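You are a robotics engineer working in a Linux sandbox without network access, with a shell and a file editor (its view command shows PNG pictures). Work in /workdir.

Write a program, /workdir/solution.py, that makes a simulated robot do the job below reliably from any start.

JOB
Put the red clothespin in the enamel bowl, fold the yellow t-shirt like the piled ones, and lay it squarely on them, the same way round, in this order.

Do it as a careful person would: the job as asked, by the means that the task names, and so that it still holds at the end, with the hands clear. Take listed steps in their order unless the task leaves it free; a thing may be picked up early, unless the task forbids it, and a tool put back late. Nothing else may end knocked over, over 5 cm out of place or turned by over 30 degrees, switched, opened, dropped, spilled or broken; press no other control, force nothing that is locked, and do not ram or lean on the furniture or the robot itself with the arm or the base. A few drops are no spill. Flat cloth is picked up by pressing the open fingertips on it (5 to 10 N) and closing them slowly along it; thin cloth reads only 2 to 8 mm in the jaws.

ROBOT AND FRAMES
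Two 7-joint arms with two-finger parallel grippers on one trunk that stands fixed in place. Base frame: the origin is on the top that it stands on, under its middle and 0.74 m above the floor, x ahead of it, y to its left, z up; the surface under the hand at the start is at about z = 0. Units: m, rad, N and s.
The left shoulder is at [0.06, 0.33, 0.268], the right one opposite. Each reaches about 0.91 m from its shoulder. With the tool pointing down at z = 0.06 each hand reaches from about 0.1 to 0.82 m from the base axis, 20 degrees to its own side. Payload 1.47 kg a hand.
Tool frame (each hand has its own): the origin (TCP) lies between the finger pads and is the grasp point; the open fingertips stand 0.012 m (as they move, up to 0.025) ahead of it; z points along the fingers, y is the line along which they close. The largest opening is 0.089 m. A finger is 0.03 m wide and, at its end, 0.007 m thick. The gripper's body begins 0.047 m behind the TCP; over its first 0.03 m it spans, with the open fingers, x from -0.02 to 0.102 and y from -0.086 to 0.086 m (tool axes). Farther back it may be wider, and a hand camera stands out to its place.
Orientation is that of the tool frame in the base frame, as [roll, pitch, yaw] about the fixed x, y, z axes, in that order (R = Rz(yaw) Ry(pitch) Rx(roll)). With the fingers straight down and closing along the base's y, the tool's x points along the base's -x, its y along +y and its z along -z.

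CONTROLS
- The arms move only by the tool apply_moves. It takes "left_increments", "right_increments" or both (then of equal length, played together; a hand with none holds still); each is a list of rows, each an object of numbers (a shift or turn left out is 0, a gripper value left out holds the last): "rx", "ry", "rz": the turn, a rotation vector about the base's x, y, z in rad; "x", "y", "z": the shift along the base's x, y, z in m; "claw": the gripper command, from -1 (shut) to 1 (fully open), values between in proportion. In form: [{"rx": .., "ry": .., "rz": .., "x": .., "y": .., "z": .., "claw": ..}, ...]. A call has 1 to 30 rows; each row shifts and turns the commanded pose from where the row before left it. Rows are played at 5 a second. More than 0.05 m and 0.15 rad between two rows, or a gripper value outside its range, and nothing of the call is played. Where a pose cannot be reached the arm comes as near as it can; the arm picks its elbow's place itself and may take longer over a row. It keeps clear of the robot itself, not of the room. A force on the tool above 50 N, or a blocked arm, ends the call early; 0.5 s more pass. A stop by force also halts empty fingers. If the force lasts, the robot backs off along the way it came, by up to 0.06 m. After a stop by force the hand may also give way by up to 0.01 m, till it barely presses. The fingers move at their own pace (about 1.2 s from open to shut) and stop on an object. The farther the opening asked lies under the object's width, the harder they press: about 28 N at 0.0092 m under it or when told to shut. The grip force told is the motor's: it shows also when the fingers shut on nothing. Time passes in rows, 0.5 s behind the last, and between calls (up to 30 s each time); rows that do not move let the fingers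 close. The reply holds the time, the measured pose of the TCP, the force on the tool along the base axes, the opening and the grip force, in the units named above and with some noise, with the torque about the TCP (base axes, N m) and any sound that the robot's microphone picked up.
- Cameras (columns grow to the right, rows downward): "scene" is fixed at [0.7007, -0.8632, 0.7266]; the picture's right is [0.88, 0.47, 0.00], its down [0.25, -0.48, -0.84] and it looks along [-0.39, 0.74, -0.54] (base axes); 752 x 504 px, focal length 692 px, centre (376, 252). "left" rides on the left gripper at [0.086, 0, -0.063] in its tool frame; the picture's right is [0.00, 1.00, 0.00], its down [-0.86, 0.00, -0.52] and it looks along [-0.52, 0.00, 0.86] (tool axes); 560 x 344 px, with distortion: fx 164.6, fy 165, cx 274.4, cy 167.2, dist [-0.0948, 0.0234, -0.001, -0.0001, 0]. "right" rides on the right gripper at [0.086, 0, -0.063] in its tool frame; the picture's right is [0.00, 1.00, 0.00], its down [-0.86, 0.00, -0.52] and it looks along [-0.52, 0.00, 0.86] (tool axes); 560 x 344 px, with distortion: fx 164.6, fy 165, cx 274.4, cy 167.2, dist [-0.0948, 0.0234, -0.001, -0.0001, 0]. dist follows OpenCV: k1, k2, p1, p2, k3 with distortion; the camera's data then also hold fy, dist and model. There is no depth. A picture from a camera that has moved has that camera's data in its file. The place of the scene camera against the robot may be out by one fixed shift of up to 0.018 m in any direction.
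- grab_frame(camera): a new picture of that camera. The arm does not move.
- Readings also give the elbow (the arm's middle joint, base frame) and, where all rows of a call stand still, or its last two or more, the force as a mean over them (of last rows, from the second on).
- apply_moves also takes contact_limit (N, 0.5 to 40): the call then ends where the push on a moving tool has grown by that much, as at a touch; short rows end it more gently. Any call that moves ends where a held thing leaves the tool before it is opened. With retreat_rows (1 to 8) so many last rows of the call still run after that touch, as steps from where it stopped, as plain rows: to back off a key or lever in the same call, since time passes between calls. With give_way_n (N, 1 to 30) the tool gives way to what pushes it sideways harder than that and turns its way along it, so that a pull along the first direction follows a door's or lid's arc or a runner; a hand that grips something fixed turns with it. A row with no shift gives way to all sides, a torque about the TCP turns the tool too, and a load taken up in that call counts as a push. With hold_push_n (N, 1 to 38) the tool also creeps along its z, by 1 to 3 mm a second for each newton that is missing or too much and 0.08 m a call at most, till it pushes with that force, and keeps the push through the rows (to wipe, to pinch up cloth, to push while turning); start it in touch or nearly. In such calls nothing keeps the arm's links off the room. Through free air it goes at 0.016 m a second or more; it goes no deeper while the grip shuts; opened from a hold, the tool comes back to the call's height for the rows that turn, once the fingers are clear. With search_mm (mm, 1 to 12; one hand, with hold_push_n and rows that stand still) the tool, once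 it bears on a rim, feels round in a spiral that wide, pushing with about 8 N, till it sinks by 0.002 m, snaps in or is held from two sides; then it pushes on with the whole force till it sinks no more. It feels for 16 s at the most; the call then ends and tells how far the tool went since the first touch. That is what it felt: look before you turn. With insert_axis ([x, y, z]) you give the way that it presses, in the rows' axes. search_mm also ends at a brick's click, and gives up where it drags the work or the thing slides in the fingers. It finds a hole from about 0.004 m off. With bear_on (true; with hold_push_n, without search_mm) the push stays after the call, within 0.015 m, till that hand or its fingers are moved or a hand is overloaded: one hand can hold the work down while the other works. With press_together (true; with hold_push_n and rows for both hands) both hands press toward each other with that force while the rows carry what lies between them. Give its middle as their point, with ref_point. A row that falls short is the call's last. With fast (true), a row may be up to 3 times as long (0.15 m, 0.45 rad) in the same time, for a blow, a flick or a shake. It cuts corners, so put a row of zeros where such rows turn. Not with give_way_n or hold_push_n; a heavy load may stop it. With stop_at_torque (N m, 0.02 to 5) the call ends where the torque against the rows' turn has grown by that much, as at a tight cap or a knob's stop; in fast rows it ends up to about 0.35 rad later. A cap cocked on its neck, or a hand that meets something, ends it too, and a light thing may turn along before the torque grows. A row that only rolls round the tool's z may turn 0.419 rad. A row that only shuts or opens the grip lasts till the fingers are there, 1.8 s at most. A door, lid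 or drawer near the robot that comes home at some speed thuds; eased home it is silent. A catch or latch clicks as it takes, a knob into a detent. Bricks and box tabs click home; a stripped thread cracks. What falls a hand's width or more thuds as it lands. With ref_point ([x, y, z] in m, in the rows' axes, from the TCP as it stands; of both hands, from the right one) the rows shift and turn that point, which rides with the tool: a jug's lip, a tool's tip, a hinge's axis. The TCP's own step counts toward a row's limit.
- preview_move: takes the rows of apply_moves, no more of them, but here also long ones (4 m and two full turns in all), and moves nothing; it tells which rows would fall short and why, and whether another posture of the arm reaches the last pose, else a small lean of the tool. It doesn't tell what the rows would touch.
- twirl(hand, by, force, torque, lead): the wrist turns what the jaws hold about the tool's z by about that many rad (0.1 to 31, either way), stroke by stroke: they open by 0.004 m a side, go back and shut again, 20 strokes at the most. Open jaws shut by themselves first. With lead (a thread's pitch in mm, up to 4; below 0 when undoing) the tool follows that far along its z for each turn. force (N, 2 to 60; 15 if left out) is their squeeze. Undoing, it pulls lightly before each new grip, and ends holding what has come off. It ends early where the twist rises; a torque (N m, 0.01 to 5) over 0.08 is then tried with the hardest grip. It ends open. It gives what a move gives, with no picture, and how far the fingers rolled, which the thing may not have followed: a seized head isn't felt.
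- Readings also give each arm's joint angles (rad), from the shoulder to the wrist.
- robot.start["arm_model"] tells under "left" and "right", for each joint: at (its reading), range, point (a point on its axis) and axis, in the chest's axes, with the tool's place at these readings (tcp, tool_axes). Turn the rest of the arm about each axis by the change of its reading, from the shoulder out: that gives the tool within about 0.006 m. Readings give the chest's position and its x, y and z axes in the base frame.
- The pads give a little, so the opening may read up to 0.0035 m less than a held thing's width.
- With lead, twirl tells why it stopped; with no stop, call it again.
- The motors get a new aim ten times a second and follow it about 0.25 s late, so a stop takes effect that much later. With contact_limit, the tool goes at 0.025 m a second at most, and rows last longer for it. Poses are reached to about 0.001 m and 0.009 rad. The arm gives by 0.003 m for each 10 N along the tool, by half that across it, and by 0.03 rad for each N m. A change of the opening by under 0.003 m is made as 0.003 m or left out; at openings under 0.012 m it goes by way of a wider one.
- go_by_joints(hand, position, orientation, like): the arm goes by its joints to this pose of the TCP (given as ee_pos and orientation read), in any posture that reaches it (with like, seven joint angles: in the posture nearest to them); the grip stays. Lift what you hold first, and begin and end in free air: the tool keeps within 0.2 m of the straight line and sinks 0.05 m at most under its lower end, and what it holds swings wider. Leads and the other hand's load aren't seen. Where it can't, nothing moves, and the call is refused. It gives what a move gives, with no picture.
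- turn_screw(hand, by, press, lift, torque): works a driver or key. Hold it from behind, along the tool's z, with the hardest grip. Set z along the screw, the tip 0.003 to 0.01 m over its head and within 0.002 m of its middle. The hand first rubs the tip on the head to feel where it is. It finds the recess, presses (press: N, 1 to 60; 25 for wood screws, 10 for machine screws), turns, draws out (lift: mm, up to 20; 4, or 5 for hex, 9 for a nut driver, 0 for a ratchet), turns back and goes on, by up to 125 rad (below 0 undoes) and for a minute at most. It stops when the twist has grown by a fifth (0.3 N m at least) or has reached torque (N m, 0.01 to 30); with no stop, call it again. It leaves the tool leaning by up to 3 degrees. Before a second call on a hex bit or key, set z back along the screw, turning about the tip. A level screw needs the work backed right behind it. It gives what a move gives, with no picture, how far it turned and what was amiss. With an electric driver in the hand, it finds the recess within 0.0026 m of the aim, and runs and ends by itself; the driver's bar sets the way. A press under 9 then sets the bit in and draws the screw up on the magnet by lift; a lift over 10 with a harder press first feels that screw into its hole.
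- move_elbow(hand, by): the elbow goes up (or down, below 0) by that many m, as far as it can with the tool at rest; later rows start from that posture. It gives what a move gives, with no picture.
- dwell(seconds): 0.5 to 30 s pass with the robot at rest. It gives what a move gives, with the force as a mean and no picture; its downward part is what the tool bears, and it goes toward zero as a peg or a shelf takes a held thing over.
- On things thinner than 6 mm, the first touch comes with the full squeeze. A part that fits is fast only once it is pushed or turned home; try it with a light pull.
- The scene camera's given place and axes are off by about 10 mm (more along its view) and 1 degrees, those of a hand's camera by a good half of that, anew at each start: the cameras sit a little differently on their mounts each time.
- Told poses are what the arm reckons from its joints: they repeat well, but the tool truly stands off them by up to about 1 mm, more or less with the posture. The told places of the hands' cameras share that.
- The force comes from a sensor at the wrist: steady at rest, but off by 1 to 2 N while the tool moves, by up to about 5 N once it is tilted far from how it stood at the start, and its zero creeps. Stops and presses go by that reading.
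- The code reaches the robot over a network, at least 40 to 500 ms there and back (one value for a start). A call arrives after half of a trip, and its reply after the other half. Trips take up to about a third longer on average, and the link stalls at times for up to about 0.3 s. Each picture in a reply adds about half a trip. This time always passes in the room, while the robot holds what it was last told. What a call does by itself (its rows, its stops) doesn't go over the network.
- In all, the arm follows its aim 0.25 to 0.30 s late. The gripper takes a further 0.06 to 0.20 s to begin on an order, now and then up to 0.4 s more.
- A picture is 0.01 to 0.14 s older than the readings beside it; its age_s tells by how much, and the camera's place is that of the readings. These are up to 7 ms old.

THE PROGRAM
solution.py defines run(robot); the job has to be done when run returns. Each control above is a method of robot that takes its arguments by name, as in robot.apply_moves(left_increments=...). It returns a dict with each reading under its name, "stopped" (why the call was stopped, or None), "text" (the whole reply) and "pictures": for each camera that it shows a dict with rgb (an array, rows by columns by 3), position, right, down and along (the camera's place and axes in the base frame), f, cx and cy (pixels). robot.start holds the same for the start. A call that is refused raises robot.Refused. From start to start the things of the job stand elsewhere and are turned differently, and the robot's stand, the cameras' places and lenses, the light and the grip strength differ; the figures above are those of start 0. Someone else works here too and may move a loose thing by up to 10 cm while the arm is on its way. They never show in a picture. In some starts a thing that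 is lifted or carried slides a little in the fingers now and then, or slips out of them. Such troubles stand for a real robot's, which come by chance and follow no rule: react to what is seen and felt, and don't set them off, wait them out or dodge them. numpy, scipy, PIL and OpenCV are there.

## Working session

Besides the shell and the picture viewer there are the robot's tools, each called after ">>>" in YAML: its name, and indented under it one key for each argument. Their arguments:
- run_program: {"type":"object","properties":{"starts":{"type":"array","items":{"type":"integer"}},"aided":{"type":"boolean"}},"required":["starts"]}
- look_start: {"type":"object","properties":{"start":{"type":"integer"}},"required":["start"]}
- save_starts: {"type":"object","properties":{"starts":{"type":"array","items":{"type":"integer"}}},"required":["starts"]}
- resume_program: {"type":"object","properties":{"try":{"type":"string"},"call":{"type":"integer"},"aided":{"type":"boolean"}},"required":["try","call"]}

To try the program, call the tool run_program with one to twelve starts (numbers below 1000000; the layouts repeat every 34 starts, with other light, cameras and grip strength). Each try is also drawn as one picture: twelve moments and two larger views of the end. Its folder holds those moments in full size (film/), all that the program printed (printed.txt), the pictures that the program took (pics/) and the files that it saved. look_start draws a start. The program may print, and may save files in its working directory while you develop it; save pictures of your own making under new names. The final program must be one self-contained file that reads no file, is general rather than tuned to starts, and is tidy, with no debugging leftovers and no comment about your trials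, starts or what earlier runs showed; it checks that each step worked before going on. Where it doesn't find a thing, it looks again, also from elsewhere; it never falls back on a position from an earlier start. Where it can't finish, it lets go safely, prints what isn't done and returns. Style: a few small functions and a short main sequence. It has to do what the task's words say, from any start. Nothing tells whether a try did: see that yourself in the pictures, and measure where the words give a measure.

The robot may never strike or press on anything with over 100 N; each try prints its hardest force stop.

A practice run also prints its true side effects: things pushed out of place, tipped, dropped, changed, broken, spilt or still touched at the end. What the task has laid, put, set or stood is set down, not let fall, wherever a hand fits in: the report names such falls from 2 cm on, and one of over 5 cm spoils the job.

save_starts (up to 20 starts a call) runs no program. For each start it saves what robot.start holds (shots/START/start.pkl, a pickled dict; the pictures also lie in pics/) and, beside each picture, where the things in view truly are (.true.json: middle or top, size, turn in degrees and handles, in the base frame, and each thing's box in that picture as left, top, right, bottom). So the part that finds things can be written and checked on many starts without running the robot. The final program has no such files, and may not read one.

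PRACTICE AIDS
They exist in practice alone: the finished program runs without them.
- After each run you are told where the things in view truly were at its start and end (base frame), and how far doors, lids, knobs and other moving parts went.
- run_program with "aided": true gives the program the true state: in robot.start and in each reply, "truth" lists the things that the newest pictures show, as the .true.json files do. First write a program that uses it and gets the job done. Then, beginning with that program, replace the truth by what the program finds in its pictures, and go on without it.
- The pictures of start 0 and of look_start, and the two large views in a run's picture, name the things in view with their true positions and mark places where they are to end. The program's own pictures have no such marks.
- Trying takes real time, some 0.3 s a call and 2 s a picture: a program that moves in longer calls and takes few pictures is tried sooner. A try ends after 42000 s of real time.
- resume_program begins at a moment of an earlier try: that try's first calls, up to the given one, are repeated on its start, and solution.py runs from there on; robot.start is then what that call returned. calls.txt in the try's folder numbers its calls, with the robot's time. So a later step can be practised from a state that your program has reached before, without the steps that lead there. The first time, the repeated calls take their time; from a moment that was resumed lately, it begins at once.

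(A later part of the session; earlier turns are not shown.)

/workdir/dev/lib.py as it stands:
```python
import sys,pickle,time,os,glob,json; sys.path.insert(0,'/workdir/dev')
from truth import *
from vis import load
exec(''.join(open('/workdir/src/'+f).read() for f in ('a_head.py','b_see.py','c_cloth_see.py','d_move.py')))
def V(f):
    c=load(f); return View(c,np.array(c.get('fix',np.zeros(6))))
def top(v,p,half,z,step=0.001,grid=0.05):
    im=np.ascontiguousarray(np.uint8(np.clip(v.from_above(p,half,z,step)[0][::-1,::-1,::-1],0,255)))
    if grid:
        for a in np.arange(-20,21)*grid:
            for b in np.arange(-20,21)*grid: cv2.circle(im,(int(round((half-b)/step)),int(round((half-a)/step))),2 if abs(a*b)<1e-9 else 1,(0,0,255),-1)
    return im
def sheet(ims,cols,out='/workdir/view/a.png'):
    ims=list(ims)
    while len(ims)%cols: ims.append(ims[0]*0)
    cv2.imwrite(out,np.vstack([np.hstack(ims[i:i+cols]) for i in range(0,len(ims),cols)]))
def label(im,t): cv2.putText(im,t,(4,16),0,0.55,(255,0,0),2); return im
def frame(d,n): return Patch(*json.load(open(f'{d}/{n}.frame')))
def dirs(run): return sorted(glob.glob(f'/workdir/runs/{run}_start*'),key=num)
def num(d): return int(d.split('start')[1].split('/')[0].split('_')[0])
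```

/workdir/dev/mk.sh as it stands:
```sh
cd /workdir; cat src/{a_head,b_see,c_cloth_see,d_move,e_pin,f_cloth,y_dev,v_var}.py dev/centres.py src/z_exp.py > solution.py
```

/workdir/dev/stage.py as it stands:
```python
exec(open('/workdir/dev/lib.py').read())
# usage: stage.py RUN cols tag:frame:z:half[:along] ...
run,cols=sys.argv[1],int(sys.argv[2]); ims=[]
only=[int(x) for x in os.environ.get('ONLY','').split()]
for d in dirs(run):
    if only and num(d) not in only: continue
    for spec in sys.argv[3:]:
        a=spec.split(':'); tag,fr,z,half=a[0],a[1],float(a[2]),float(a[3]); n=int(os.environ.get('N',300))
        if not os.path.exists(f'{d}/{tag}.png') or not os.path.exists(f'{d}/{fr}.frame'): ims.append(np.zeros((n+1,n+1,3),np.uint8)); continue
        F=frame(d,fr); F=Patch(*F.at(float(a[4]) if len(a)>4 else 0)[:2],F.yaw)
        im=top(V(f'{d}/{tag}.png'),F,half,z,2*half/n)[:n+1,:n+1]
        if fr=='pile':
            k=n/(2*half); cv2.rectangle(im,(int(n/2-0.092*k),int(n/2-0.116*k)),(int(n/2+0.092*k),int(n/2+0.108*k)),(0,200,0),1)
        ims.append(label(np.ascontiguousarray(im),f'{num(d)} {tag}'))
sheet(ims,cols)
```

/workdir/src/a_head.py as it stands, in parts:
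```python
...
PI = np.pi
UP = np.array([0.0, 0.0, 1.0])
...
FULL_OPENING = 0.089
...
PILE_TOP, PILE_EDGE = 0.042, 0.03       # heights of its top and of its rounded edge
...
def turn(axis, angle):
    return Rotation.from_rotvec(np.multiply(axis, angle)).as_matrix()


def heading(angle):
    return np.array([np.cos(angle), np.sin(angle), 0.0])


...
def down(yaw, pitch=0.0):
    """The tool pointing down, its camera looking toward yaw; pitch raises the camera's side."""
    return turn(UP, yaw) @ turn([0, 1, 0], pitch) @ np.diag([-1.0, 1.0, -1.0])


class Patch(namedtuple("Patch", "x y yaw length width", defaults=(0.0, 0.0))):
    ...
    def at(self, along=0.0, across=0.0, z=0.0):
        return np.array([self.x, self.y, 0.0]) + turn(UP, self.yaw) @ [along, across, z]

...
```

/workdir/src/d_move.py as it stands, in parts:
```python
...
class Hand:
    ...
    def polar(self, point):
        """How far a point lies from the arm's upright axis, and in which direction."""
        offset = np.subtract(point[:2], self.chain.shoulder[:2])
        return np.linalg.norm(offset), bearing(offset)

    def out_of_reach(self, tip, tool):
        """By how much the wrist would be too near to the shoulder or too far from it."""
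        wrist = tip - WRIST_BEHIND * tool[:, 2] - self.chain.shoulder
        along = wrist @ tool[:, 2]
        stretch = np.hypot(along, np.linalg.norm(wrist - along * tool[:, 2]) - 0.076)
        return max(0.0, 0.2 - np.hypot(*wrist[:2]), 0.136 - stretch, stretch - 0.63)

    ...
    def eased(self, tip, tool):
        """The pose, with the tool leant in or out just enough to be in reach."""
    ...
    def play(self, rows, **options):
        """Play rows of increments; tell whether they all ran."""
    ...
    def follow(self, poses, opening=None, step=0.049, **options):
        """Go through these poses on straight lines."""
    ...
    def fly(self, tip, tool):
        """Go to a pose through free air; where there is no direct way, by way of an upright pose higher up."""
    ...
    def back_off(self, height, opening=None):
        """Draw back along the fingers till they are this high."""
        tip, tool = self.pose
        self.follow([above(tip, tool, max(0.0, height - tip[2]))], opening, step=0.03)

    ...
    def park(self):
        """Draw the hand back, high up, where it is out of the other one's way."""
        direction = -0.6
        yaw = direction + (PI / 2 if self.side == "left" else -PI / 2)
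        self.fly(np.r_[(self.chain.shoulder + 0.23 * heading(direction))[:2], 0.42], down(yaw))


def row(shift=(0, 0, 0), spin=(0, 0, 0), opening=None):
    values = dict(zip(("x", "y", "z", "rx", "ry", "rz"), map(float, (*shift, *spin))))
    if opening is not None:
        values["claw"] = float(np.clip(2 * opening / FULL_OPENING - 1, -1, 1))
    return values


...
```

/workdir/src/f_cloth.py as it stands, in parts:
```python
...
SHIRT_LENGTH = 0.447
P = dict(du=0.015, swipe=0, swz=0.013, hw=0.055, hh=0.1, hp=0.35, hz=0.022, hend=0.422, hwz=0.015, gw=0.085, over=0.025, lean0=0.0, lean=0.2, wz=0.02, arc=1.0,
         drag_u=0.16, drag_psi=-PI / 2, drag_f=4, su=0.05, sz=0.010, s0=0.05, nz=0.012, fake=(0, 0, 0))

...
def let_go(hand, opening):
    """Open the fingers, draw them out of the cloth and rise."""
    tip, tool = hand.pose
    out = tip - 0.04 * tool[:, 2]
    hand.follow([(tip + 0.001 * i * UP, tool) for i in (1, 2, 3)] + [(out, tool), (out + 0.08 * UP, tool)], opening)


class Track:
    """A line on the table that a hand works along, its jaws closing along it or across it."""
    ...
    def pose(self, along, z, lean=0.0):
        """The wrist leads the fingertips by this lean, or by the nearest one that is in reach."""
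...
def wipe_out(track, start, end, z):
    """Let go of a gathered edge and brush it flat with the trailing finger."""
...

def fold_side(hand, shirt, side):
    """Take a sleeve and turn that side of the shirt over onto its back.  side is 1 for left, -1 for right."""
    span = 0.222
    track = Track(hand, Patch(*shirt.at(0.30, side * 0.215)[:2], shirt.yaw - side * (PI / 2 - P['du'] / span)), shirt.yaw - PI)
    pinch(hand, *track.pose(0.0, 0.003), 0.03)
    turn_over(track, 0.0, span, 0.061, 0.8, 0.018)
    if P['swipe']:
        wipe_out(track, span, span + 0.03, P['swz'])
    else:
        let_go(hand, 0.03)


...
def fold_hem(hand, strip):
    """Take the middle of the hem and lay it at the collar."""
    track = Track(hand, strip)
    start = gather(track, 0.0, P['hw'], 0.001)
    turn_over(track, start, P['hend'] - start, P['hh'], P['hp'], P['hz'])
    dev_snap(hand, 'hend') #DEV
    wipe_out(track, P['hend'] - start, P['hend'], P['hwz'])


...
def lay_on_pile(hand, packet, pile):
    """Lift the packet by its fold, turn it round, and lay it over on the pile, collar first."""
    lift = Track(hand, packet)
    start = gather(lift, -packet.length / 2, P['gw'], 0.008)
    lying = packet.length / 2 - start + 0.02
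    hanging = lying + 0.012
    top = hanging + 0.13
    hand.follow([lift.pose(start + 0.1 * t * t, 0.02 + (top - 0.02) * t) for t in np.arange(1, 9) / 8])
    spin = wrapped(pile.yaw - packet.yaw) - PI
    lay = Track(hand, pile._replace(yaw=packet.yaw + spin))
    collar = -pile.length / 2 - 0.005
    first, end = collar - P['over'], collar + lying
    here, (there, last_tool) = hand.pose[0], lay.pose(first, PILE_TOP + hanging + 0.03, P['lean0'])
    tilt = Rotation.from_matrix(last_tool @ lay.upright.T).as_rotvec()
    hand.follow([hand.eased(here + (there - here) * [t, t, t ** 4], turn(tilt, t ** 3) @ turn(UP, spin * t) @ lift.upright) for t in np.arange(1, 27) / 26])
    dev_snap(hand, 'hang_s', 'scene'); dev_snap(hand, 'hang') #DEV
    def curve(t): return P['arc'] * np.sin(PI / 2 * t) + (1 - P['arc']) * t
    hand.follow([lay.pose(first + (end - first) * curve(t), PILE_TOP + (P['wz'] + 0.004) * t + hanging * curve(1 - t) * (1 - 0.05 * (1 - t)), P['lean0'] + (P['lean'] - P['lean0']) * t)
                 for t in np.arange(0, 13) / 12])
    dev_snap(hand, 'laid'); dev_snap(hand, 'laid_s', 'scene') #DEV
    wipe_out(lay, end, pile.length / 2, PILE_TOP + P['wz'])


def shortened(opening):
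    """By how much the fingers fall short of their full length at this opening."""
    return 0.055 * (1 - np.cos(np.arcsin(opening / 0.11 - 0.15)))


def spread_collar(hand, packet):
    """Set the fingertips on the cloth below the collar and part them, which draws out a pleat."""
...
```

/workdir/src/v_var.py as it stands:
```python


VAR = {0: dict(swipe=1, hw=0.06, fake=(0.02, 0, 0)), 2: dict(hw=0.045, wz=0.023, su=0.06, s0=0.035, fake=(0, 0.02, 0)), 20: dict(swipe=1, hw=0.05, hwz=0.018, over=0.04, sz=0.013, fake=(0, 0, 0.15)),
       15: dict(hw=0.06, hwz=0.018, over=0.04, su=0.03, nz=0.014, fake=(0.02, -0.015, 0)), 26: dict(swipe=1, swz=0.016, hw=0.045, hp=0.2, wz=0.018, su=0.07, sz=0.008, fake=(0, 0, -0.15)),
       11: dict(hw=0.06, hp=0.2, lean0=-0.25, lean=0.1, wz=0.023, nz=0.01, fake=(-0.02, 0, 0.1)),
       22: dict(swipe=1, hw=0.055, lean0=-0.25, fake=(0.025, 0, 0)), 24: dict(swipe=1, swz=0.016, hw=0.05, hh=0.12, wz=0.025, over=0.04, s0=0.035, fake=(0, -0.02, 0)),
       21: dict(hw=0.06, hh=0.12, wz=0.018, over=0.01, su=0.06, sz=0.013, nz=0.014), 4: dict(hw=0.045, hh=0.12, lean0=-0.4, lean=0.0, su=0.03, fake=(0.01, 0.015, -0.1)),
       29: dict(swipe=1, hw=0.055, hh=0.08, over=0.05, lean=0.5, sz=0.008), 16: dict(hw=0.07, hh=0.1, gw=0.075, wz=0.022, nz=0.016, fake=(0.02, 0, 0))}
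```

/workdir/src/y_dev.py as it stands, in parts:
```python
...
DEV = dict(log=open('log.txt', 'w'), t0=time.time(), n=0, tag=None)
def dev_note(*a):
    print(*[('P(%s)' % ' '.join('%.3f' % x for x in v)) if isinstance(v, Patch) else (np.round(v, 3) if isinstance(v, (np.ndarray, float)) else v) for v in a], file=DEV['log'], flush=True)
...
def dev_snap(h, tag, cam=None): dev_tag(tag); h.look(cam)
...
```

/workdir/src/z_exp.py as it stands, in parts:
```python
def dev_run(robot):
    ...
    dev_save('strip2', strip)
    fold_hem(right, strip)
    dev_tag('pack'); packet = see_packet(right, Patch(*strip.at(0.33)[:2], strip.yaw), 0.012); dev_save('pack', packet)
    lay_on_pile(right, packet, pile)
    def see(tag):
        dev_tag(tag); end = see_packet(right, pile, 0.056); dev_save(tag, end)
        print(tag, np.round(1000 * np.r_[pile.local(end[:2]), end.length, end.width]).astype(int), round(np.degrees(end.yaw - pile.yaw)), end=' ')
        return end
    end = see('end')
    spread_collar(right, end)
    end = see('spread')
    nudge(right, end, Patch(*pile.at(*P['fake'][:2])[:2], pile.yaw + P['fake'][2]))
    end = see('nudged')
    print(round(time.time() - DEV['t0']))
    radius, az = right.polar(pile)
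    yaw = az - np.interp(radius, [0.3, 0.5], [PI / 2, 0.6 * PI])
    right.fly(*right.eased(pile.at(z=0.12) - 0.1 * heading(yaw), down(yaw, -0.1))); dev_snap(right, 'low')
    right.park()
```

>>> run_program:
  starts: [0,2,20,15,26,11,22,24,21,4,29,16]
  aided: true

```text
start 0: the program ran to its end; ended at 155 s after 87 calls; force stops 0; side effects: none; picture: runs/014_start0/film.png
truly, at the start (base frame, m): red clothespin middle [0.172, 0.15, 0.008], turned -156.0 degrees; enamel bowl middle [0.337, 0.245, 0.025], turned -138.0 degrees; yellow t-shirt middle [0.467, -0.192, 0.002], its own corners (two of the hem, then the upper outer ends) [[0.426, -0.475, 0.002], [0.186, -0.243, 0.002], [0.365, 0.066, 0.003], [0.728, -0.285, 0.003]], the middle of its top edge [0.608, -0.046, 0.002], 100% lying open; blue clothespin middle [0.345, 0.236, 0.012], turned -130.0 degrees; green clothespin middle [0.329, 0.253, 0.012], turned 38.0 degrees
truly, at the end (base frame, m): red clothespin middle [0.333, 0.243, 0.028], turned -52.0 degrees; enamel bowl middle [0.337, 0.245, 0.025], turned -138.0 degrees; yellow t-shirt middle [0.752, -0.516, 0.055], its own corners (two of the hem, then the upper outer ends) [[0.773, -0.384, 0.059], [0.813, -0.438, 0.057], [0.757, -0.511, 0.055], [0.795, -0.515, 0.054]], the middle of its top edge [0.796, -0.431, 0.069], 24% lying open; green clothespin middle [0.329, 0.253, 0.012], turned 38.0 degrees; blue clothespin middle [0.345, 0.236, 0.012], turned -130.0 degrees
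end [-34  -7 203 163] -1 spread [-34  -6 199 177] -2 nudged [-30  -4 202 175] 3 4454

start 2: the program ran to its end; ended at 146 s after 84 calls; force stops 0; side effects: none; picture: runs/014_start2/film.png
truly, at the start (base frame, m): red clothespin middle [0.092, 0.059, 0.008], turned -16.0 degrees; enamel bowl middle [0.356, 0.246, 0.025], turned 114.0 degrees; yellow t-shirt middle [0.491, -0.13, 0.002], its own corners (two of the hem, then the upper outer ends) [[0.462, -0.414, 0.002], [0.213, -0.193, 0.002], [0.377, 0.123, 0.003], [0.756, -0.211, 0.003]], the middle of its top edge [0.625, 0.022, 0.002], 100% lying open; green clothespin middle [0.367, 0.251, 0.012], turned -70.0 degrees; blue clothespin middle [0.345, 0.241, 0.012], turned 122.0 degrees
truly, at the end (base frame, m): red clothespin middle [0.353, 0.244, 0.028], turned -153.0 degrees; enamel bowl middle [0.356, 0.246, 0.025], turned 114.0 degrees; yellow t-shirt middle [0.71, -0.511, 0.055], its own corners (two of the hem, then the upper outer ends) [[0.741, -0.412, 0.047], [0.722, -0.512, 0.05], [0.737, -0.508, 0.062], [0.749, -0.522, 0.06]], the middle of its top edge [0.799, -0.424, 0.043], 27% lying open; blue clothespin middle [0.345, 0.241, 0.012], turned 122.0 degrees
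end [-37   6 206 176] 6 spread [-35  12 206 179] 6 nudged [-28  14 208 179] 4 4012

start 20: the program ran to its end; ended at 169 s after 88 calls; force stops 0; side effects: none; picture: runs/014_start20/film.png
truly, at the start (base frame, m): red clothespin middle [0.2, 0.012, 0.008], turned -146.0 degrees; enamel bowl middle [0.227, 0.272, 0.025], turned 105.0 degrees; yellow t-shirt middle [0.504, -0.158, 0.002], its own corners (two of the hem, then the upper outer ends) [[0.456, -0.44, 0.002], [0.222, -0.202, 0.002], [0.408, 0.102, 0.003], [0.762, -0.258, 0.003]], the middle of its top edge [0.648, -0.016, 0.002], 100% lying open; green clothespin middle [0.239, 0.276, 0.012], turned -79.0 degrees; blue clothespin middle [0.216, 0.269, 0.012], turned 113.0 degrees; folded blue t-shirt middle [0.692, -0.55, 0.031], turned -33.0 degrees; folded green t-shirt middle [0.7, -0.54, 0.01], turned -35.0 degrees
truly, at the end (base frame, m): red clothespin middle [0.226, 0.264, 0.028], turned -168.0 degrees; enamel bowl middle [0.227, 0.272, 0.025], turned 105.0 degrees; yellow t-shirt middle [0.643, -0.617, 0.05], its own corners (two of the hem, then the upper outer ends) [[0.622, -0.556, 0.047], [0.728, -0.613, 0.05], [0.617, -0.555, 0.062], [0.697, -0.614, 0.057]], the middle of its top edge [0.713, -0.515, 0.053], 27% lying open; blue clothespin middle [0.216, 0.269, 0.012], turned 113.0 degrees; green clothespin middle [0.239, 0.275, 0.012], turned -79.0 degrees
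end [-50   2 200 179] 0 spread [-50   3 199 181] 1 nudged [-50   3 200 181] 0 4345

start 15: the program ran to its end; ended at 161 s after 82 calls; force stops 0; side effects: none; picture: runs/014_start15/film.png
truly, at the start (base frame, m): red clothespin middle [0.197, 0.077, 0.008], turned -71.0 degrees; enamel bowl middle [0.322, 0.204, 0.025], turned -117.0 degrees; yellow t-shirt middle [0.484, -0.153, 0.002], its own corners (two of the hem, then the upper outer ends) [[0.438, -0.434, 0.002], [0.202, -0.199, 0.002], [0.387, 0.107, 0.003], [0.743, -0.25, 0.003]], the middle of its top edge [0.627, -0.009, 0.002], 100% lying open; blue clothespin middle [0.333, 0.199, 0.012], turned -109.0 degrees; green clothespin middle [0.312, 0.21, 0.012], turned 59.0 degrees
truly, at the end (base frame, m): red clothespin middle [0.324, 0.209, 0.028], turned -32.0 degrees; enamel bowl middle [0.322, 0.204, 0.025], turned -117.0 degrees; yellow t-shirt middle [0.674, -0.503, 0.055], its own corners (two of the hem, then the upper outer ends) [[0.743, -0.421, 0.046], [0.749, -0.511, 0.046], [0.679, -0.447, 0.06], [0.707, -0.52, 0.049]], the middle of its top edge [0.785, -0.463, 0.043], 26% lying open; green clothespin middle [0.312, 0.21, 0.012], turned 59.0 degrees; blue clothespin middle [0.333, 0.199, 0.012], turned -109.0 degrees
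end [-33   2 202 179] 0 spread [-35  -2 202 179] 0 nudged [-28  -2 209 179] 4 4305

start 26: the program ran to its end; ended at 167 s after 89 calls; force stops 0; side effects: none; picture: runs/014_start26/film.png
truly, at the start (base frame, m): red clothespin middle [0.114, 0.176, 0.008], turned -40.0 degrees; enamel bowl middle [0.315, 0.201, 0.025], turned -157.0 degrees; yellow t-shirt middle [0.419, -0.187, 0.002], its own corners (two of the hem, then the upper outer ends) [[0.443, -0.471, 0.002], [0.157, -0.3, 0.002], [0.261, 0.041, 0.003], [0.694, -0.218, 0.003]], the middle of its top edge [0.523, -0.013, 0.002], 100% lying open; blue clothespin middle [0.32, 0.189, 0.012], turned -149.0 degrees; green clothespin middle [0.31, 0.212, 0.012], turned 19.0 degrees
truly, at the end (base frame, m): red clothespin middle [0.321, 0.203, 0.028], turned 106.0 degrees; enamel bowl middle [0.315, 0.201, 0.025], turned -157.0 degrees; yellow t-shirt middle [0.632, -0.562, 0.044], its own corners (two of the hem, then the upper outer ends) [[0.685, -0.505, 0.047], [0.606, -0.577, 0.041], [0.669, -0.565, 0.058], [0.668, -0.587, 0.055]], the middle of its top edge [0.748, -0.526, 0.045], 25% lying open; green clothespin middle [0.31, 0.212, 0.012], turned 19.0 degrees; blue clothespin middle [0.32, 0.189, 0.012], turned -149.0 degrees
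end [-60   1 182 163] 3 spread [-61   2 180 165] 4 nudged [-58   2 184 164] 3 4612

start 11: the program ran to its end; ended at 165 s after 84 calls; force stops 0; side effects: none; picture: runs/014_start11/film.png
truly, at the start (base frame, m): red clothespin middle [0.124, 0.069, 0.008], turned -15.0 degrees; enamel bowl middle [0.184, 0.198, 0.025], turned -147.0 degrees; yellow t-shirt middle [0.406, -0.114, 0.002], its own corners (two of the hem, then the upper outer ends) [[0.359, -0.396, 0.002], [0.124, -0.16, 0.002], [0.31, 0.145, 0.003], [0.665, -0.213, 0.003]], the middle of its top edge [0.55, 0.028, 0.002], 100% lying open; blue clothespin middle [0.191, 0.188, 0.012], turned -139.0 degrees; green clothespin middle [0.178, 0.208, 0.012], turned 29.0 degrees; folded blue t-shirt middle [0.636, -0.456, 0.031], turned -13.0 degrees; folded green t-shirt middle [0.648, -0.45, 0.01], turned -16.0 degrees
truly, at the end (base frame, m): red clothespin middle [0.187, 0.198, 0.028], turned 117.0 degrees; enamel bowl middle [0.184, 0.198, 0.025], turned -147.0 degrees; yellow t-shirt middle [0.629, -0.508, 0.056], its own corners (two of the hem, then the upper outer ends) [[0.6, -0.456, 0.044], [0.703, -0.435, 0.045], [0.644, -0.475, 0.051], [0.602, -0.517, 0.062]], the middle of its top edge [0.654, -0.381, 0.054], 28% lying open; blue clothespin middle [0.191, 0.188, 0.012], turned -139.0 degrees; green clothespin middle [0.178, 0.208, 0.012], turned 29.0 degrees
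end [-31  -4 209 185] 3 spread [-30  -5 208 185] 2 nudged [-25  -6 210 183] 0 4257

start 22: the program ran to its end; ended at 163 s after 90 calls; force stops 0; side effects: none; picture: runs/014_start22/film.png
truly, at the start (base frame, m): red clothespin middle [0.583, 0.169, 0.008], turned -166.0 degrees; enamel bowl middle [0.343, 0.036, 0.025], turned -112.0 degrees; yellow t-shirt middle [0.384, -0.3, 0.002], its own corners (two of the hem, then the upper outer ends) [[0.153, -0.467, 0.002], [0.153, -0.134, 0.002], [0.499, -0.048, 0.003], [0.499, -0.552, 0.003]], the middle of its top edge [0.587, -0.3, 0.002], 100% lying open; blue clothespin middle [0.354, 0.032, 0.012], turned -104.0 degrees; green clothespin middle [0.332, 0.041, 0.012], turned 64.0 degrees
truly, at the end (base frame, m): red clothespin middle [0.345, 0.04, 0.028], turned -29.0 degrees; enamel bowl middle [0.343, 0.036, 0.025], turned -112.0 degrees; yellow t-shirt middle [0.305, -0.701, 0.054], its own corners (two of the hem, then the upper outer ends) [[0.388, -0.678, 0.048], [0.354, -0.731, 0.051], [0.337, -0.712, 0.056], [0.328, -0.728, 0.058]], the middle of its top edge [0.423, -0.731, 0.043], 26% lying open
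end [-41   0 198 179] 0 spread [-39   3 197 179] 4 nudged [-36   1 200 177] 0 4412

start 24: the program ran to its end; ended at 178 s after 95 calls; force stops 0; side effects: none; picture: runs/014_start24/film.png
truly, at the start (base frame, m): red clothespin middle [0.174, 0.26, 0.008], turned 31.0 degrees; enamel bowl middle [0.497, 0.259, 0.025], turned -62.0 degrees; yellow t-shirt middle [0.295, -0.113, 0.002], its own corners (two of the hem, then the upper outer ends) [[0.037, -0.235, 0.002], [0.097, 0.092, 0.002], [0.454, 0.114, 0.003], [0.362, -0.382, 0.003]], the middle of its top edge [0.494, -0.15, 0.002], 100% lying open; green clothespin middle [0.486, 0.253, 0.012], turned 114.0 degrees; blue clothespin middle [0.507, 0.264, 0.012], turned -54.0 degrees
truly, at the end (base frame, m): red clothespin middle [0.491, 0.257, 0.028], turned -157.0 degrees; enamel bowl middle [0.497, 0.259, 0.025], turned -62.0 degrees; yellow t-shirt middle [0.129, -0.561, 0.05], its own corners (two of the hem, then the upper outer ends) [[0.221, -0.533, 0.046], [0.171, -0.552, 0.049], [0.152, -0.572, 0.057], [0.149, -0.604, 0.052]], the middle of its top edge [0.243, -0.588, 0.043], 24% lying open; folded blue t-shirt middle [0.198, -0.586, 0.031], turned -101.0 degrees
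end [-45   3 179 170] -1 spread [-44  14 179 175] 0 nudged [-42  11 183 173] 0 4504

start 21: the program ran to its end; ended at 161 s after 87 calls; force stops 0; side effects: none; picture: runs/014_start21/film.png
truly, at the start (base frame, m): red clothespin middle [0.307, 0.171, 0.008], turned -33.0 degrees; enamel bowl middle [0.477, 0.181, 0.025], turned -158.0 degrees; yellow t-shirt middle [0.384, -0.2, 0.002], its own corners (two of the hem, then the upper outer ends) [[0.153, -0.367, 0.002], [0.153, -0.034, 0.002], [0.499, 0.052, 0.003], [0.499, -0.452, 0.003]], the middle of its top edge [0.587, -0.2, 0.002], 100% lying open; green clothespin middle [0.472, 0.192, 0.012], turned 18.0 degrees; blue clothespin middle [0.481, 0.169, 0.012], turned -150.0 degrees; folded blue t-shirt middle [0.237, -0.518, 0.031], turned -95.0 degrees
truly, at the end (base frame, m): red clothespin middle [0.469, 0.187, 0.028], turned -74.0 degrees; enamel bowl middle [0.477, 0.181, 0.025], turned -158.0 degrees; yellow t-shirt middle [0.173, -0.514, 0.049], its own corners (two of the hem, then the upper outer ends) [[0.269, -0.489, 0.046], [0.26, -0.567, 0.046], [0.199, -0.519, 0.055], [0.191, -0.539, 0.047]], the middle of its top edge [0.288, -0.522, 0.044], 27% lying open; folded blue t-shirt middle [0.237, -0.518, 0.031], turned -95.0 degrees; folded green t-shirt middle [0.246, -0.532, 0.01], turned -98.0 degrees
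end [-39  -1 182 185] 0 spread [-39  -1 182 188] 2 nudged [-36  -1 188 185] 0 4214

start 4: the program ran to its end; ended at 166 s after 90 calls; force stops 0; side effects: none; picture: runs/014_start4/film.png
truly, at the start (base frame, m): red clothespin middle [0.335, 0.115, 0.008], turned -173.0 degrees; enamel bowl middle [0.593, 0.186, 0.025], turned -38.0 degrees; yellow t-shirt middle [0.403, -0.184, 0.002], its own corners (two of the hem, then the upper outer ends) [[0.18, -0.362, 0.002], [0.163, -0.029, 0.002], [0.505, 0.074, 0.003], [0.53, -0.43, 0.003]], the middle of its top edge [0.606, -0.173, 0.002], 100% lying open; green clothespin middle [0.586, 0.176, 0.012], turned 138.0 degrees; blue clothespin middle [0.6, 0.195, 0.012], turned -30.0 degrees
truly, at the end (base frame, m): red clothespin middle [0.594, 0.188, 0.028], turned -134.0 degrees; enamel bowl middle [0.593, 0.186, 0.025], turned -38.0 degrees; yellow t-shirt middle [0.209, -0.587, 0.049], its own corners (two of the hem, then the upper outer ends) [[0.335, -0.544, 0.046], [0.218, -0.622, 0.051], [0.227, -0.603, 0.05], [0.208, -0.617, 0.049]], the middle of its top edge [0.327, -0.627, 0.043], 27% lying open; folded blue t-shirt middle [0.274, -0.611, 0.031], turned -109.0 degrees
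end [-49   1 194 186] 8 spread [-49   1 193 187] 10 nudged [-35   1 190 190] 0 4399

start 29: the program ran to its end; ended at 200 s after 89 calls; force stops 0; side effects: none; picture: runs/014_start29/film.png
truly, at the start (base frame, m): red clothespin middle [0.418, 0.226, 0.008], turned -71.0 degrees; enamel bowl middle [0.489, 0.389, 0.025], turned 136.0 degrees; yellow t-shirt middle [0.309, -0.082, 0.002], its own corners (two of the hem, then the upper outer ends) [[0.058, -0.218, 0.002], [0.101, 0.113, 0.002], [0.455, 0.154, 0.003], [0.39, -0.346, 0.002]], the middle of its top edge [0.51, -0.108, 0.002], 100% lying open; blue clothespin middle [0.481, 0.381, 0.012], turned 144.0 degrees; green clothespin middle [0.498, 0.398, 0.012], turned -48.0 degrees
truly, at the end (base frame, m): red clothespin middle [0.493, 0.39, 0.028], turned -134.0 degrees; enamel bowl middle [0.489, 0.389, 0.025], turned 136.0 degrees; yellow t-shirt middle [0.211, -0.505, 0.052], its own corners (two of the hem, then the upper outer ends) [[0.322, -0.483, 0.047], [0.258, -0.538, 0.053], [0.229, -0.509, 0.054], [0.232, -0.546, 0.056]], the middle of its top edge [0.328, -0.538, 0.043], 26% lying open; folded blue t-shirt middle [0.265, -0.528, 0.031], turned -107.0 degrees
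end [-40   7 202 174] 4 spread [-38   9 199 178] 4 nudged [-34   7 203 174] 5 4757

start 16: the program ran to its end; ended at 155 s after 84 calls; force stops 0; side effects: none; picture: runs/014_start16/film.png
truly, at the start (base frame, m): red clothespin middle [0.199, 0.316, 0.008], turned 79.0 degrees; enamel bowl middle [0.473, 0.37, 0.025], turned -21.0 degrees; yellow t-shirt middle [0.364, -0.104, 0.002], its own corners (two of the hem, then the upper outer ends) [[0.114, -0.241, 0.002], [0.154, 0.089, 0.002], [0.508, 0.133, 0.003], [0.448, -0.368, 0.003]], the middle of its top edge [0.565, -0.128, 0.002], 100% lying open; blue clothespin middle [0.478, 0.381, 0.012], turned -13.0 degrees; green clothespin middle [0.469, 0.359, 0.012], turned 155.0 degrees
truly, at the end (base frame, m): red clothespin middle [0.477, 0.365, 0.028], turned 55.0 degrees; enamel bowl middle [0.473, 0.37, 0.025], turned -21.0 degrees; yellow t-shirt middle [0.272, -0.509, 0.055], its own corners (two of the hem, then the upper outer ends) [[0.338, -0.391, 0.051], [0.396, -0.484, 0.051], [0.28, -0.505, 0.052], [0.297, -0.523, 0.049]], the middle of its top edge [0.367, -0.455, 0.055], 27% lying open; folded blue t-shirt middle [0.302, -0.488, 0.031], turned -57.0 degrees; folded green t-shirt middle [0.314, -0.492, 0.01], turned -59.0 degrees
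end [-21  -2 204 187] -1 spread [-21  -2 202 188] 0 nudged [-20  -2 203 187] -1 4081
```

```bash
cd /workdir; N=240 python3 dev/stage.py 014 8 pack:strip2:0.012:0.16:0.33 end:pile:0.056:0.16:-0.02 spread:pile:0.056:0.16:-0.02 nudged:pile:0.056:0.16:-0.02
```

```text
(no output)
```

View /workdir/view/a.png

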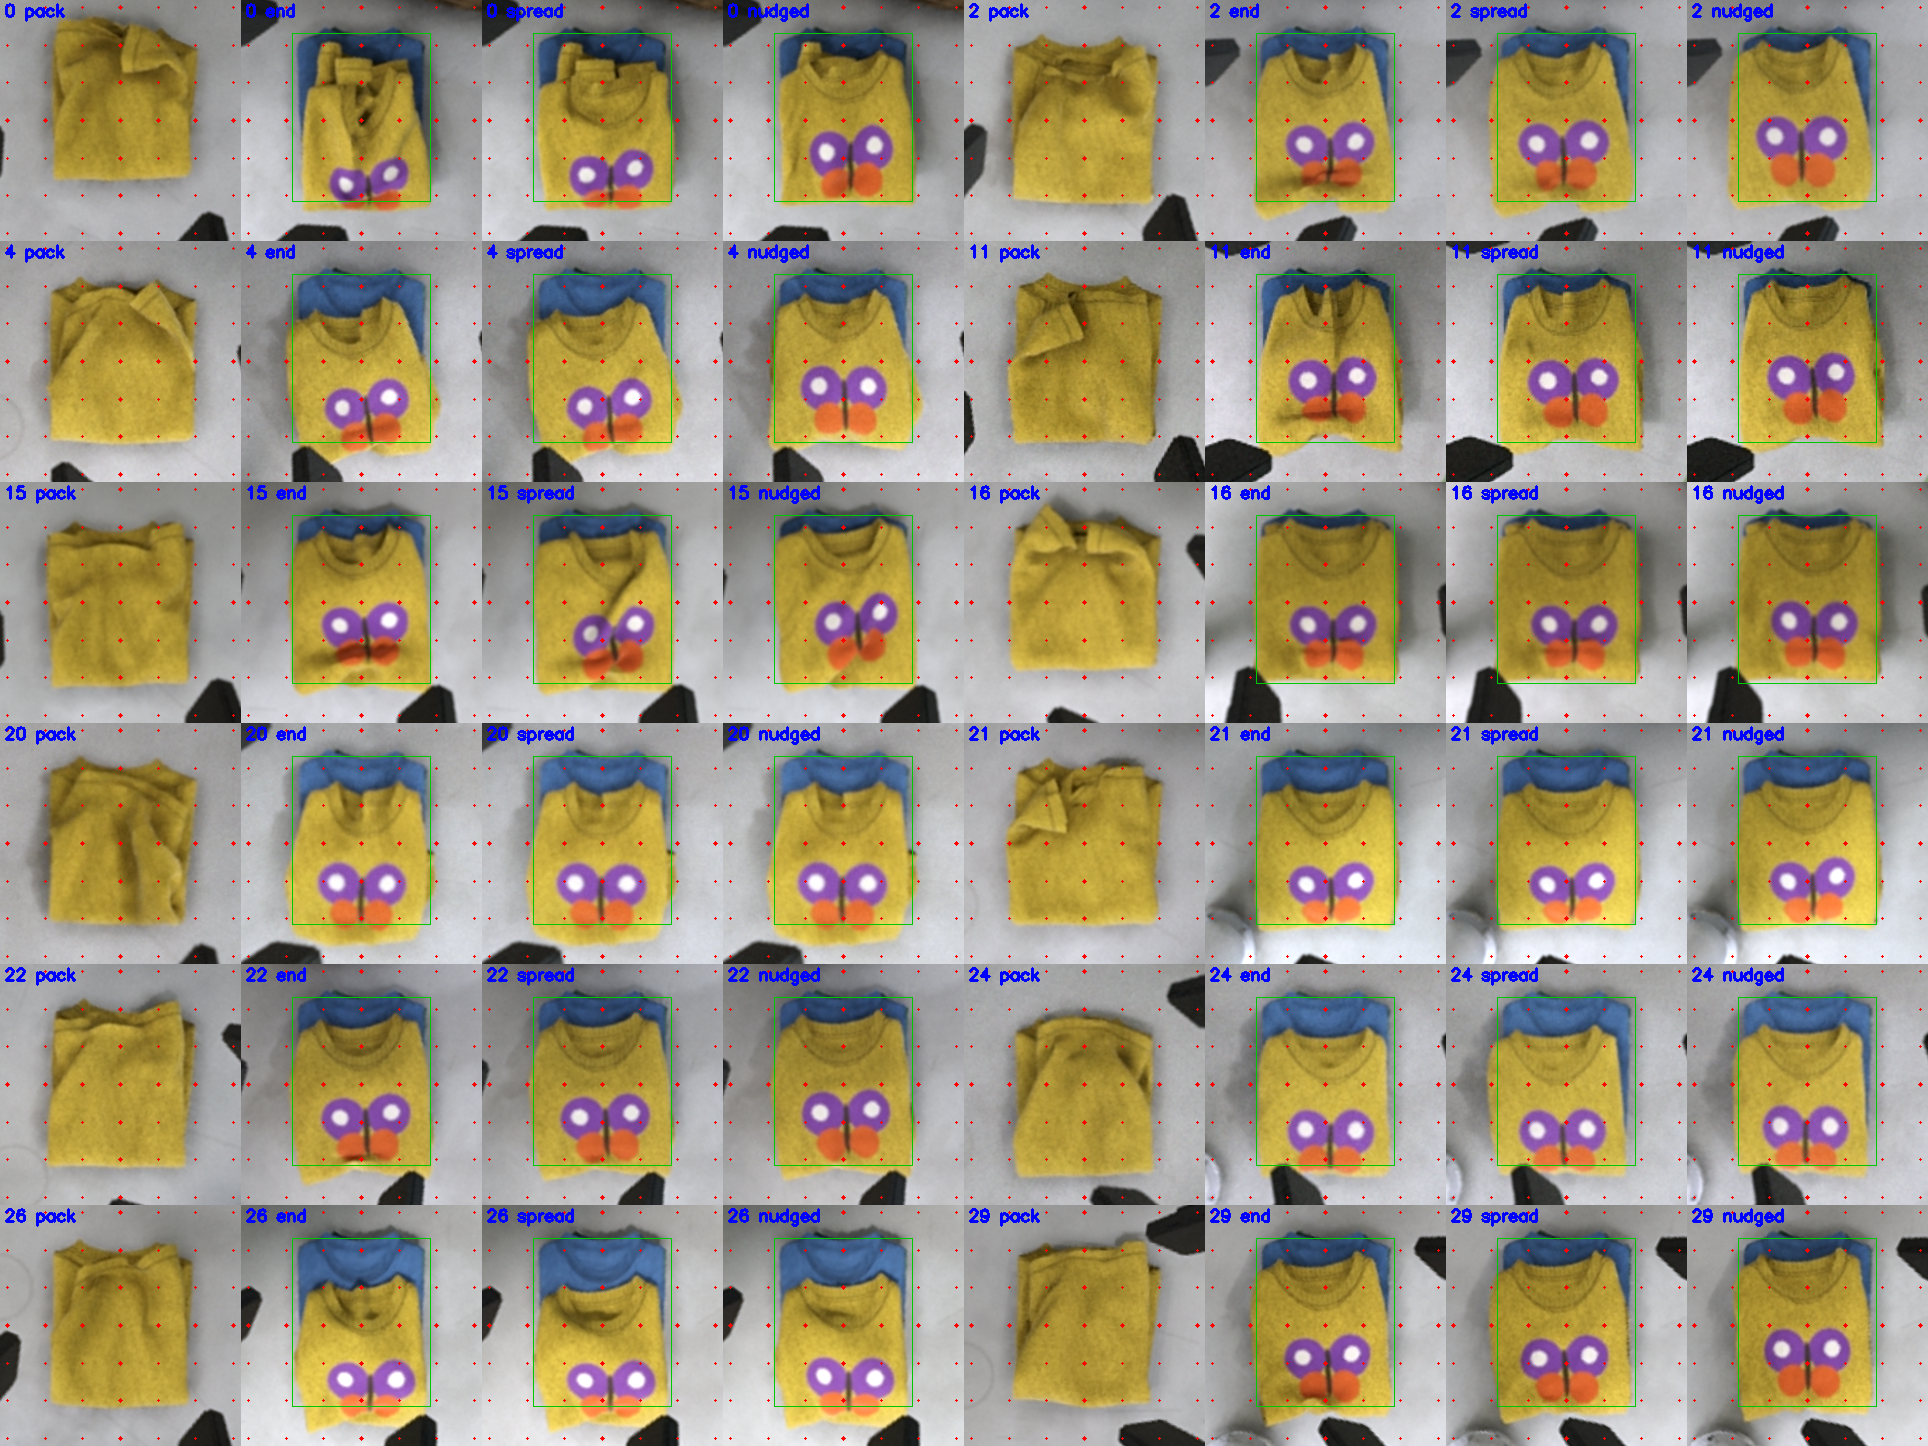

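```bash
cd /workdir
for d in runs/014_start*; do echo $d $(grep -A12 "pic end" $d/log.txt | grep "play 7" | grep -o "f=\[[^]]*\]") $(grep -A4 "pic spread" $d/log.txt | grep "play" | head -1| grep -o "f=\[[^]]*\]") $(grep -c REFUSED $d/log.txt) $(grep -c blocked $d/log.txt); done
ONLY="0 2 20 15 26 11 22 24 21 4 29 16" N=240 python3 dev/stage.py 014 8 laid_s:pile:0.056:0.16:-0.02 laid:pile:0.056:0.16:-0.02
```

```text
runs/014_start0 f=[-1.4, -0.9, 1.7] f=[-0.8, -0.9, -0.2] 0 0
runs/014_start11 f=[-0.1, 0.4, 1.1] f=[0.5, -0.8, 2.0] 0 0
runs/014_start15 f=[-0.3, 0.6, 2.8] f=[-0.4, 0.0, -0.3] 0 0
runs/014_start16 f=[0.3, -0.1, 2.0] f=[-0.2, 0.0, 0.1] 0 0
runs/014_start2 f=[0.3, -0.9, 1.6] f=[-0.8, -0.8, 0.9] 1 0
runs/014_start20 f=[-0.2, -0.3, 0.7] f=[-0.1, -0.1, 0.3] 0 0
runs/014_start21 f=[0.1, 0.0, 1.4] f=[-0.4, -0.2, 0.4] 0 0
runs/014_start22 f=[-0.4, -0.4, 2.5] f=[-0.1, 0.3, 0.0] 0 0
runs/014_start24 f=[0.2, -1.1, 1.8] f=[-0.2, 0.1, 0.1] 0 0
runs/014_start26 f=[0.0, -0.2, 0.4] f=[-0.3, -0.2, -0.1] 0 0
runs/014_start29 f=[-0.4, -0.1, 2.5] f=[-0.9, 0.2, 0.8] 0 0
runs/014_start4 f=[0.0, -0.2, 1.8] f=[-0.9, 0.0, 0.0] 0 0
```

View /workdir/view/a.png

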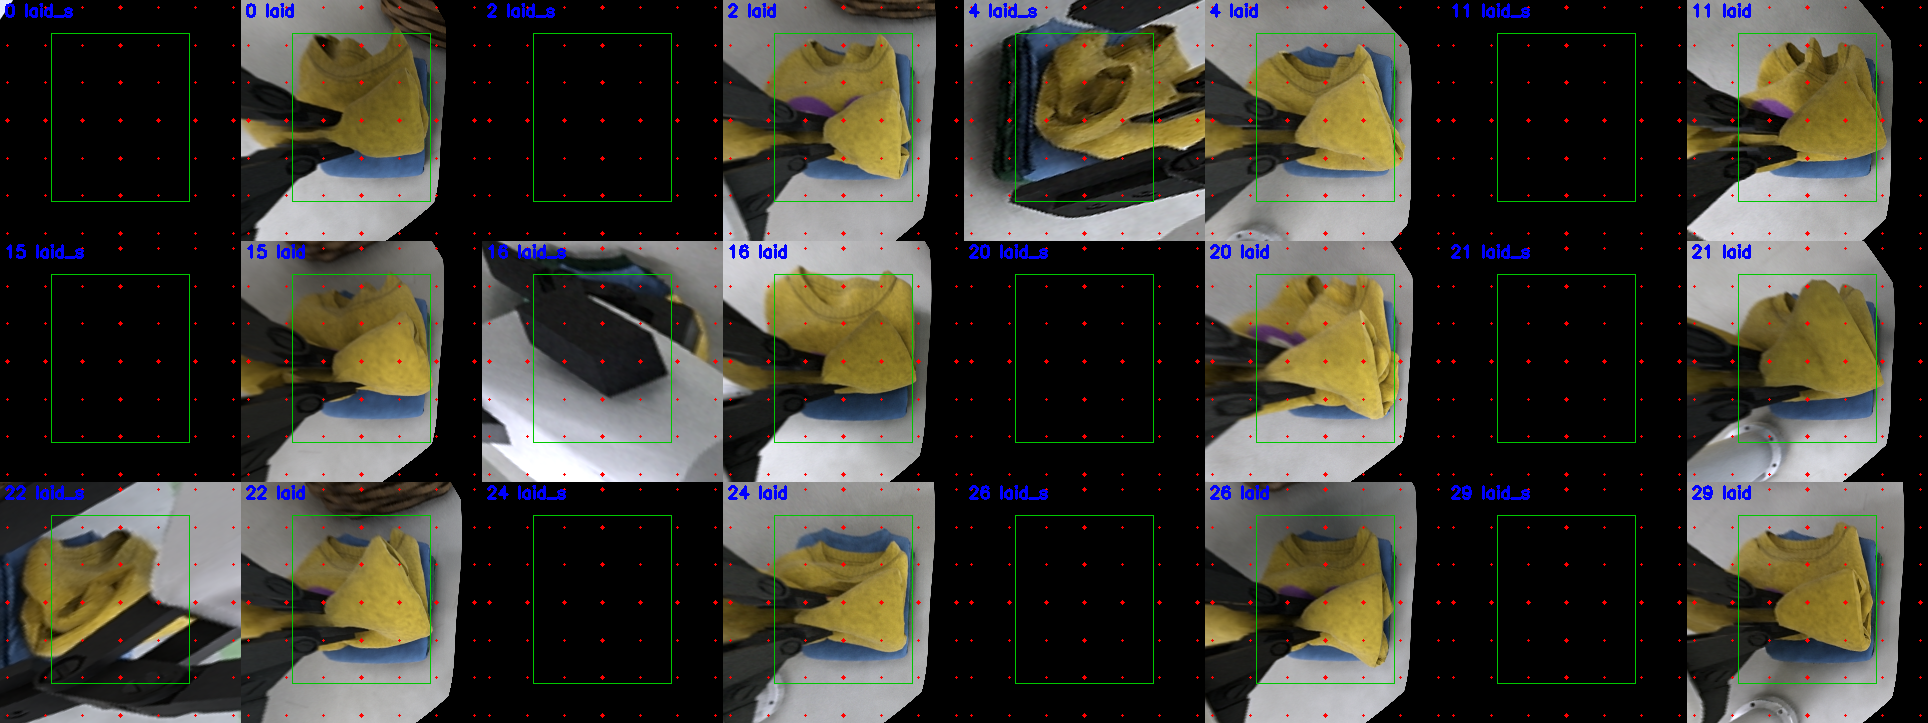

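```bash
cd /workdir; python3 - <<'E'
s=open('src/f_cloth.py').read()
s=s.replace("su=0.05, sz=0.010, s0=0.05, nz=0.012, fake=(0, 0, 0))","su=0.06, sz=0.010, s0=0.05, nz=0.012, rel=2, rise=0.02, push=0.012, ramp=0.02, hrel=2, hrise=0.012, plean=-0.15, pz=0.009)")
s=s.replace("hw=0.055, hh=0.1, hp=0.35, hz=0.022, hend=0.422","hw=0.045, hh=0.1, hp=0.35, hz=0.022, hend=0.412").replace("wz=0.02, arc","wz=0.018, arc")
a=s.index("def fold_side")
s=s[:a]+'''def brush_open(track, start, end, z, rise, push, ramp):
    """Let go of a gathered edge and lift it up and over with the trailing finger."""
    hand = track.hand
    hand.follow([track.pose(start, z, 0.1)])
    hand.follow([track.pose(start + 0.003 * i, z, 0.05) for i in (1, 2, 3)] +
                [track.pose(along, z + rise * np.clip((along - start - 0.009 - push) / ramp, 0, 1), 0.05) for along in np.arange(start + 0.017, end + 0.035, 0.008)] +
                [track.pose(end + 0.03, z + 0.1, 0.05)], 0.03)


def smooth_ahead(hand, line, along, z):
    """Hold the cloth down with one finger while the other one brushes along the line."""
    poses, openings = [], np.linspace(0.0, FULL_OPENING, 10)
    leant = turn(heading(line.yaw + PI / 2), P['plean']) @ down(line.yaw - PI / 2)
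    ahead = turn(heading(line.yaw + PI / 2), P['plean']) @ heading(line.yaw)
    radius, direction = hand.polar(line.at(along))
    for tilt in np.arange(0, 0.6, 0.02) * np.sign(np.sin(direction - line.yaw)) * np.sign(radius - 0.4):
        tool = turn(heading(line.yaw), tilt) @ leant
        if not any(hand.out_of_reach(line.at(along + d, 0, z), tool) for d in (0, 0.045)):
            break
    dev_note('smooth tilt', tilt) #DEV
    tip = line.at(along, 0, z + 0.012 * abs(tool[2, 0]))
    hand.follow([hand.eased(tip + height * UP, tool) for height in (0.08, 0.05, 0.025, 0.01)] + [(tip, tool)], 0.0)
    way = turn(heading(line.yaw), tilt) @ ahead
    hand.play([row(way * (b - a) / 2 + tool[:, 2] * (shortened(b) - shortened(a)), opening=b) for a, b in zip(openings, openings[1:])] + [row()])
    hand.back_off(z + 0.08)


'''+s[a:]
s=s.replace("    wipe_out(track, P['hend'] - start, P['hend'], P['hwz'])","""    if P['hrel'] == 2:
        brush_open(track, P['hend'] - start, P['hend'], P['hwz'], P['hrise'], 0.01, 0.015)
    else:
        let_go(hand, 0.04)
    if P['hrel'] == 3:
        dev_snap(hand, 'roll0')
        smooth_ahead(hand, strip, P['hend'] - start - 0.04, 0.008)""")
s=s.replace("    wipe_out(lay, end, pile.length / 2, PILE_TOP + P['wz'])","""    if P['rel'] == 2:
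        brush_open(lay, end, pile.length / 2, PILE_TOP + P['wz'], P['rise'], P['push'], P['ramp'])
    else:
        let_go(hand, 0.04)""")
s=s.replace("collar = -pile.length / 2 - 0.005","collar = -pile.length / 2 - 0.012")
s=s.replace("dev_snap(hand, 'hang_s', 'scene'); dev_snap(hand, 'hang') #DEV","dev_snap(hand, 'hang') #DEV").replace("dev_snap(hand, 'laid'); dev_snap(hand, 'laid_s', 'scene')","dev_snap(hand, 'laid')")
open('src/f_cloth.py','w').write(s)
s=open('src/d_move.py').read()
s=s.replace("stretch - 0.63)","stretch - 0.638)")
open('src/d_move.py','w').write(s)
s=open('src/z_exp.py').read()
a=s.index("    end = see('end')"); b=s.index("    print(round(time")
s=s[:a]+'''    end = see('end')
    line = end._replace(yaw=pile.yaw - PI)
    right.fly(*Track(right, line).pose(0.0, PILE_TOP + 0.12))
    smooth_ahead(right, line, -0.005, PILE_TOP + P['pz'])
    end = see('smooth')
    spread_collar(right, end._replace(yaw=pile.yaw))
    end = see('spread')
'''+s[b:]
s=s.replace("    right.fly(*right.eased(pile.at(z=0.12) - 0.1 * heading(yaw), down(yaw, -0.1))); dev_snap(right, 'low')\n    right.park()\n","    right.fly(*right.eased(pile.at(z=0.12) - 0.1 * heading(yaw), down(yaw, -0.1))); dev_snap(right, 'low')\n")
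open('src/z_exp.py','w').write(s)
open('src/v_var.py','w').write('''

VAR = {0: dict(rise=0.02, hw=0.045), 12: dict(rise=0.03, hw=0.035, gw=0.075), 23: dict(rel=3, lean=0.6, hrel=3), 15: dict(rise=0.02, push=0.0, ramp=0.03, hw=0.055, plean=-0.1),
       3: dict(rise=0.03, hrise=0.02), 5: dict(rise=0.02, gw=0.075, hw=0.035, hrise=0.008), 6: dict(rel=3, lean=0.6, hrel=3, hw=0.055, plean=-0.2), 8: dict(rise=0.012, push=0.0, ramp=0.015, hw=0.055, hrise=0.02),
       10: dict(rise=0.03, push=0.0, gw=0.075, hrel=3, hw=0.035), 17: dict(rel=3, gw=0.075, hh=0.08, hp=0.2), 25: dict(rise=0.04, push=0.008, ramp=0.025, hh=0.08, hw=0.035), 32: dict(rise=0.02, gw=0.065, hw=0.05, hh=0.085)}
''')
E
bash dev/mk.sh; python3 dev/mock.py 0 12 23 15 3 5 6 8 10 17 25 32 2>&1 | cut -c1-200 | grep -v "^end\|clock" | awk '/IK/{n++; if(n>3) next} /start/{n=0} {print}' | head -60
```

```text
start 0
start 12
start 23
start 15
start 3
start 5
start 6
start 8
start 10
start 17
start 25
start 32
```

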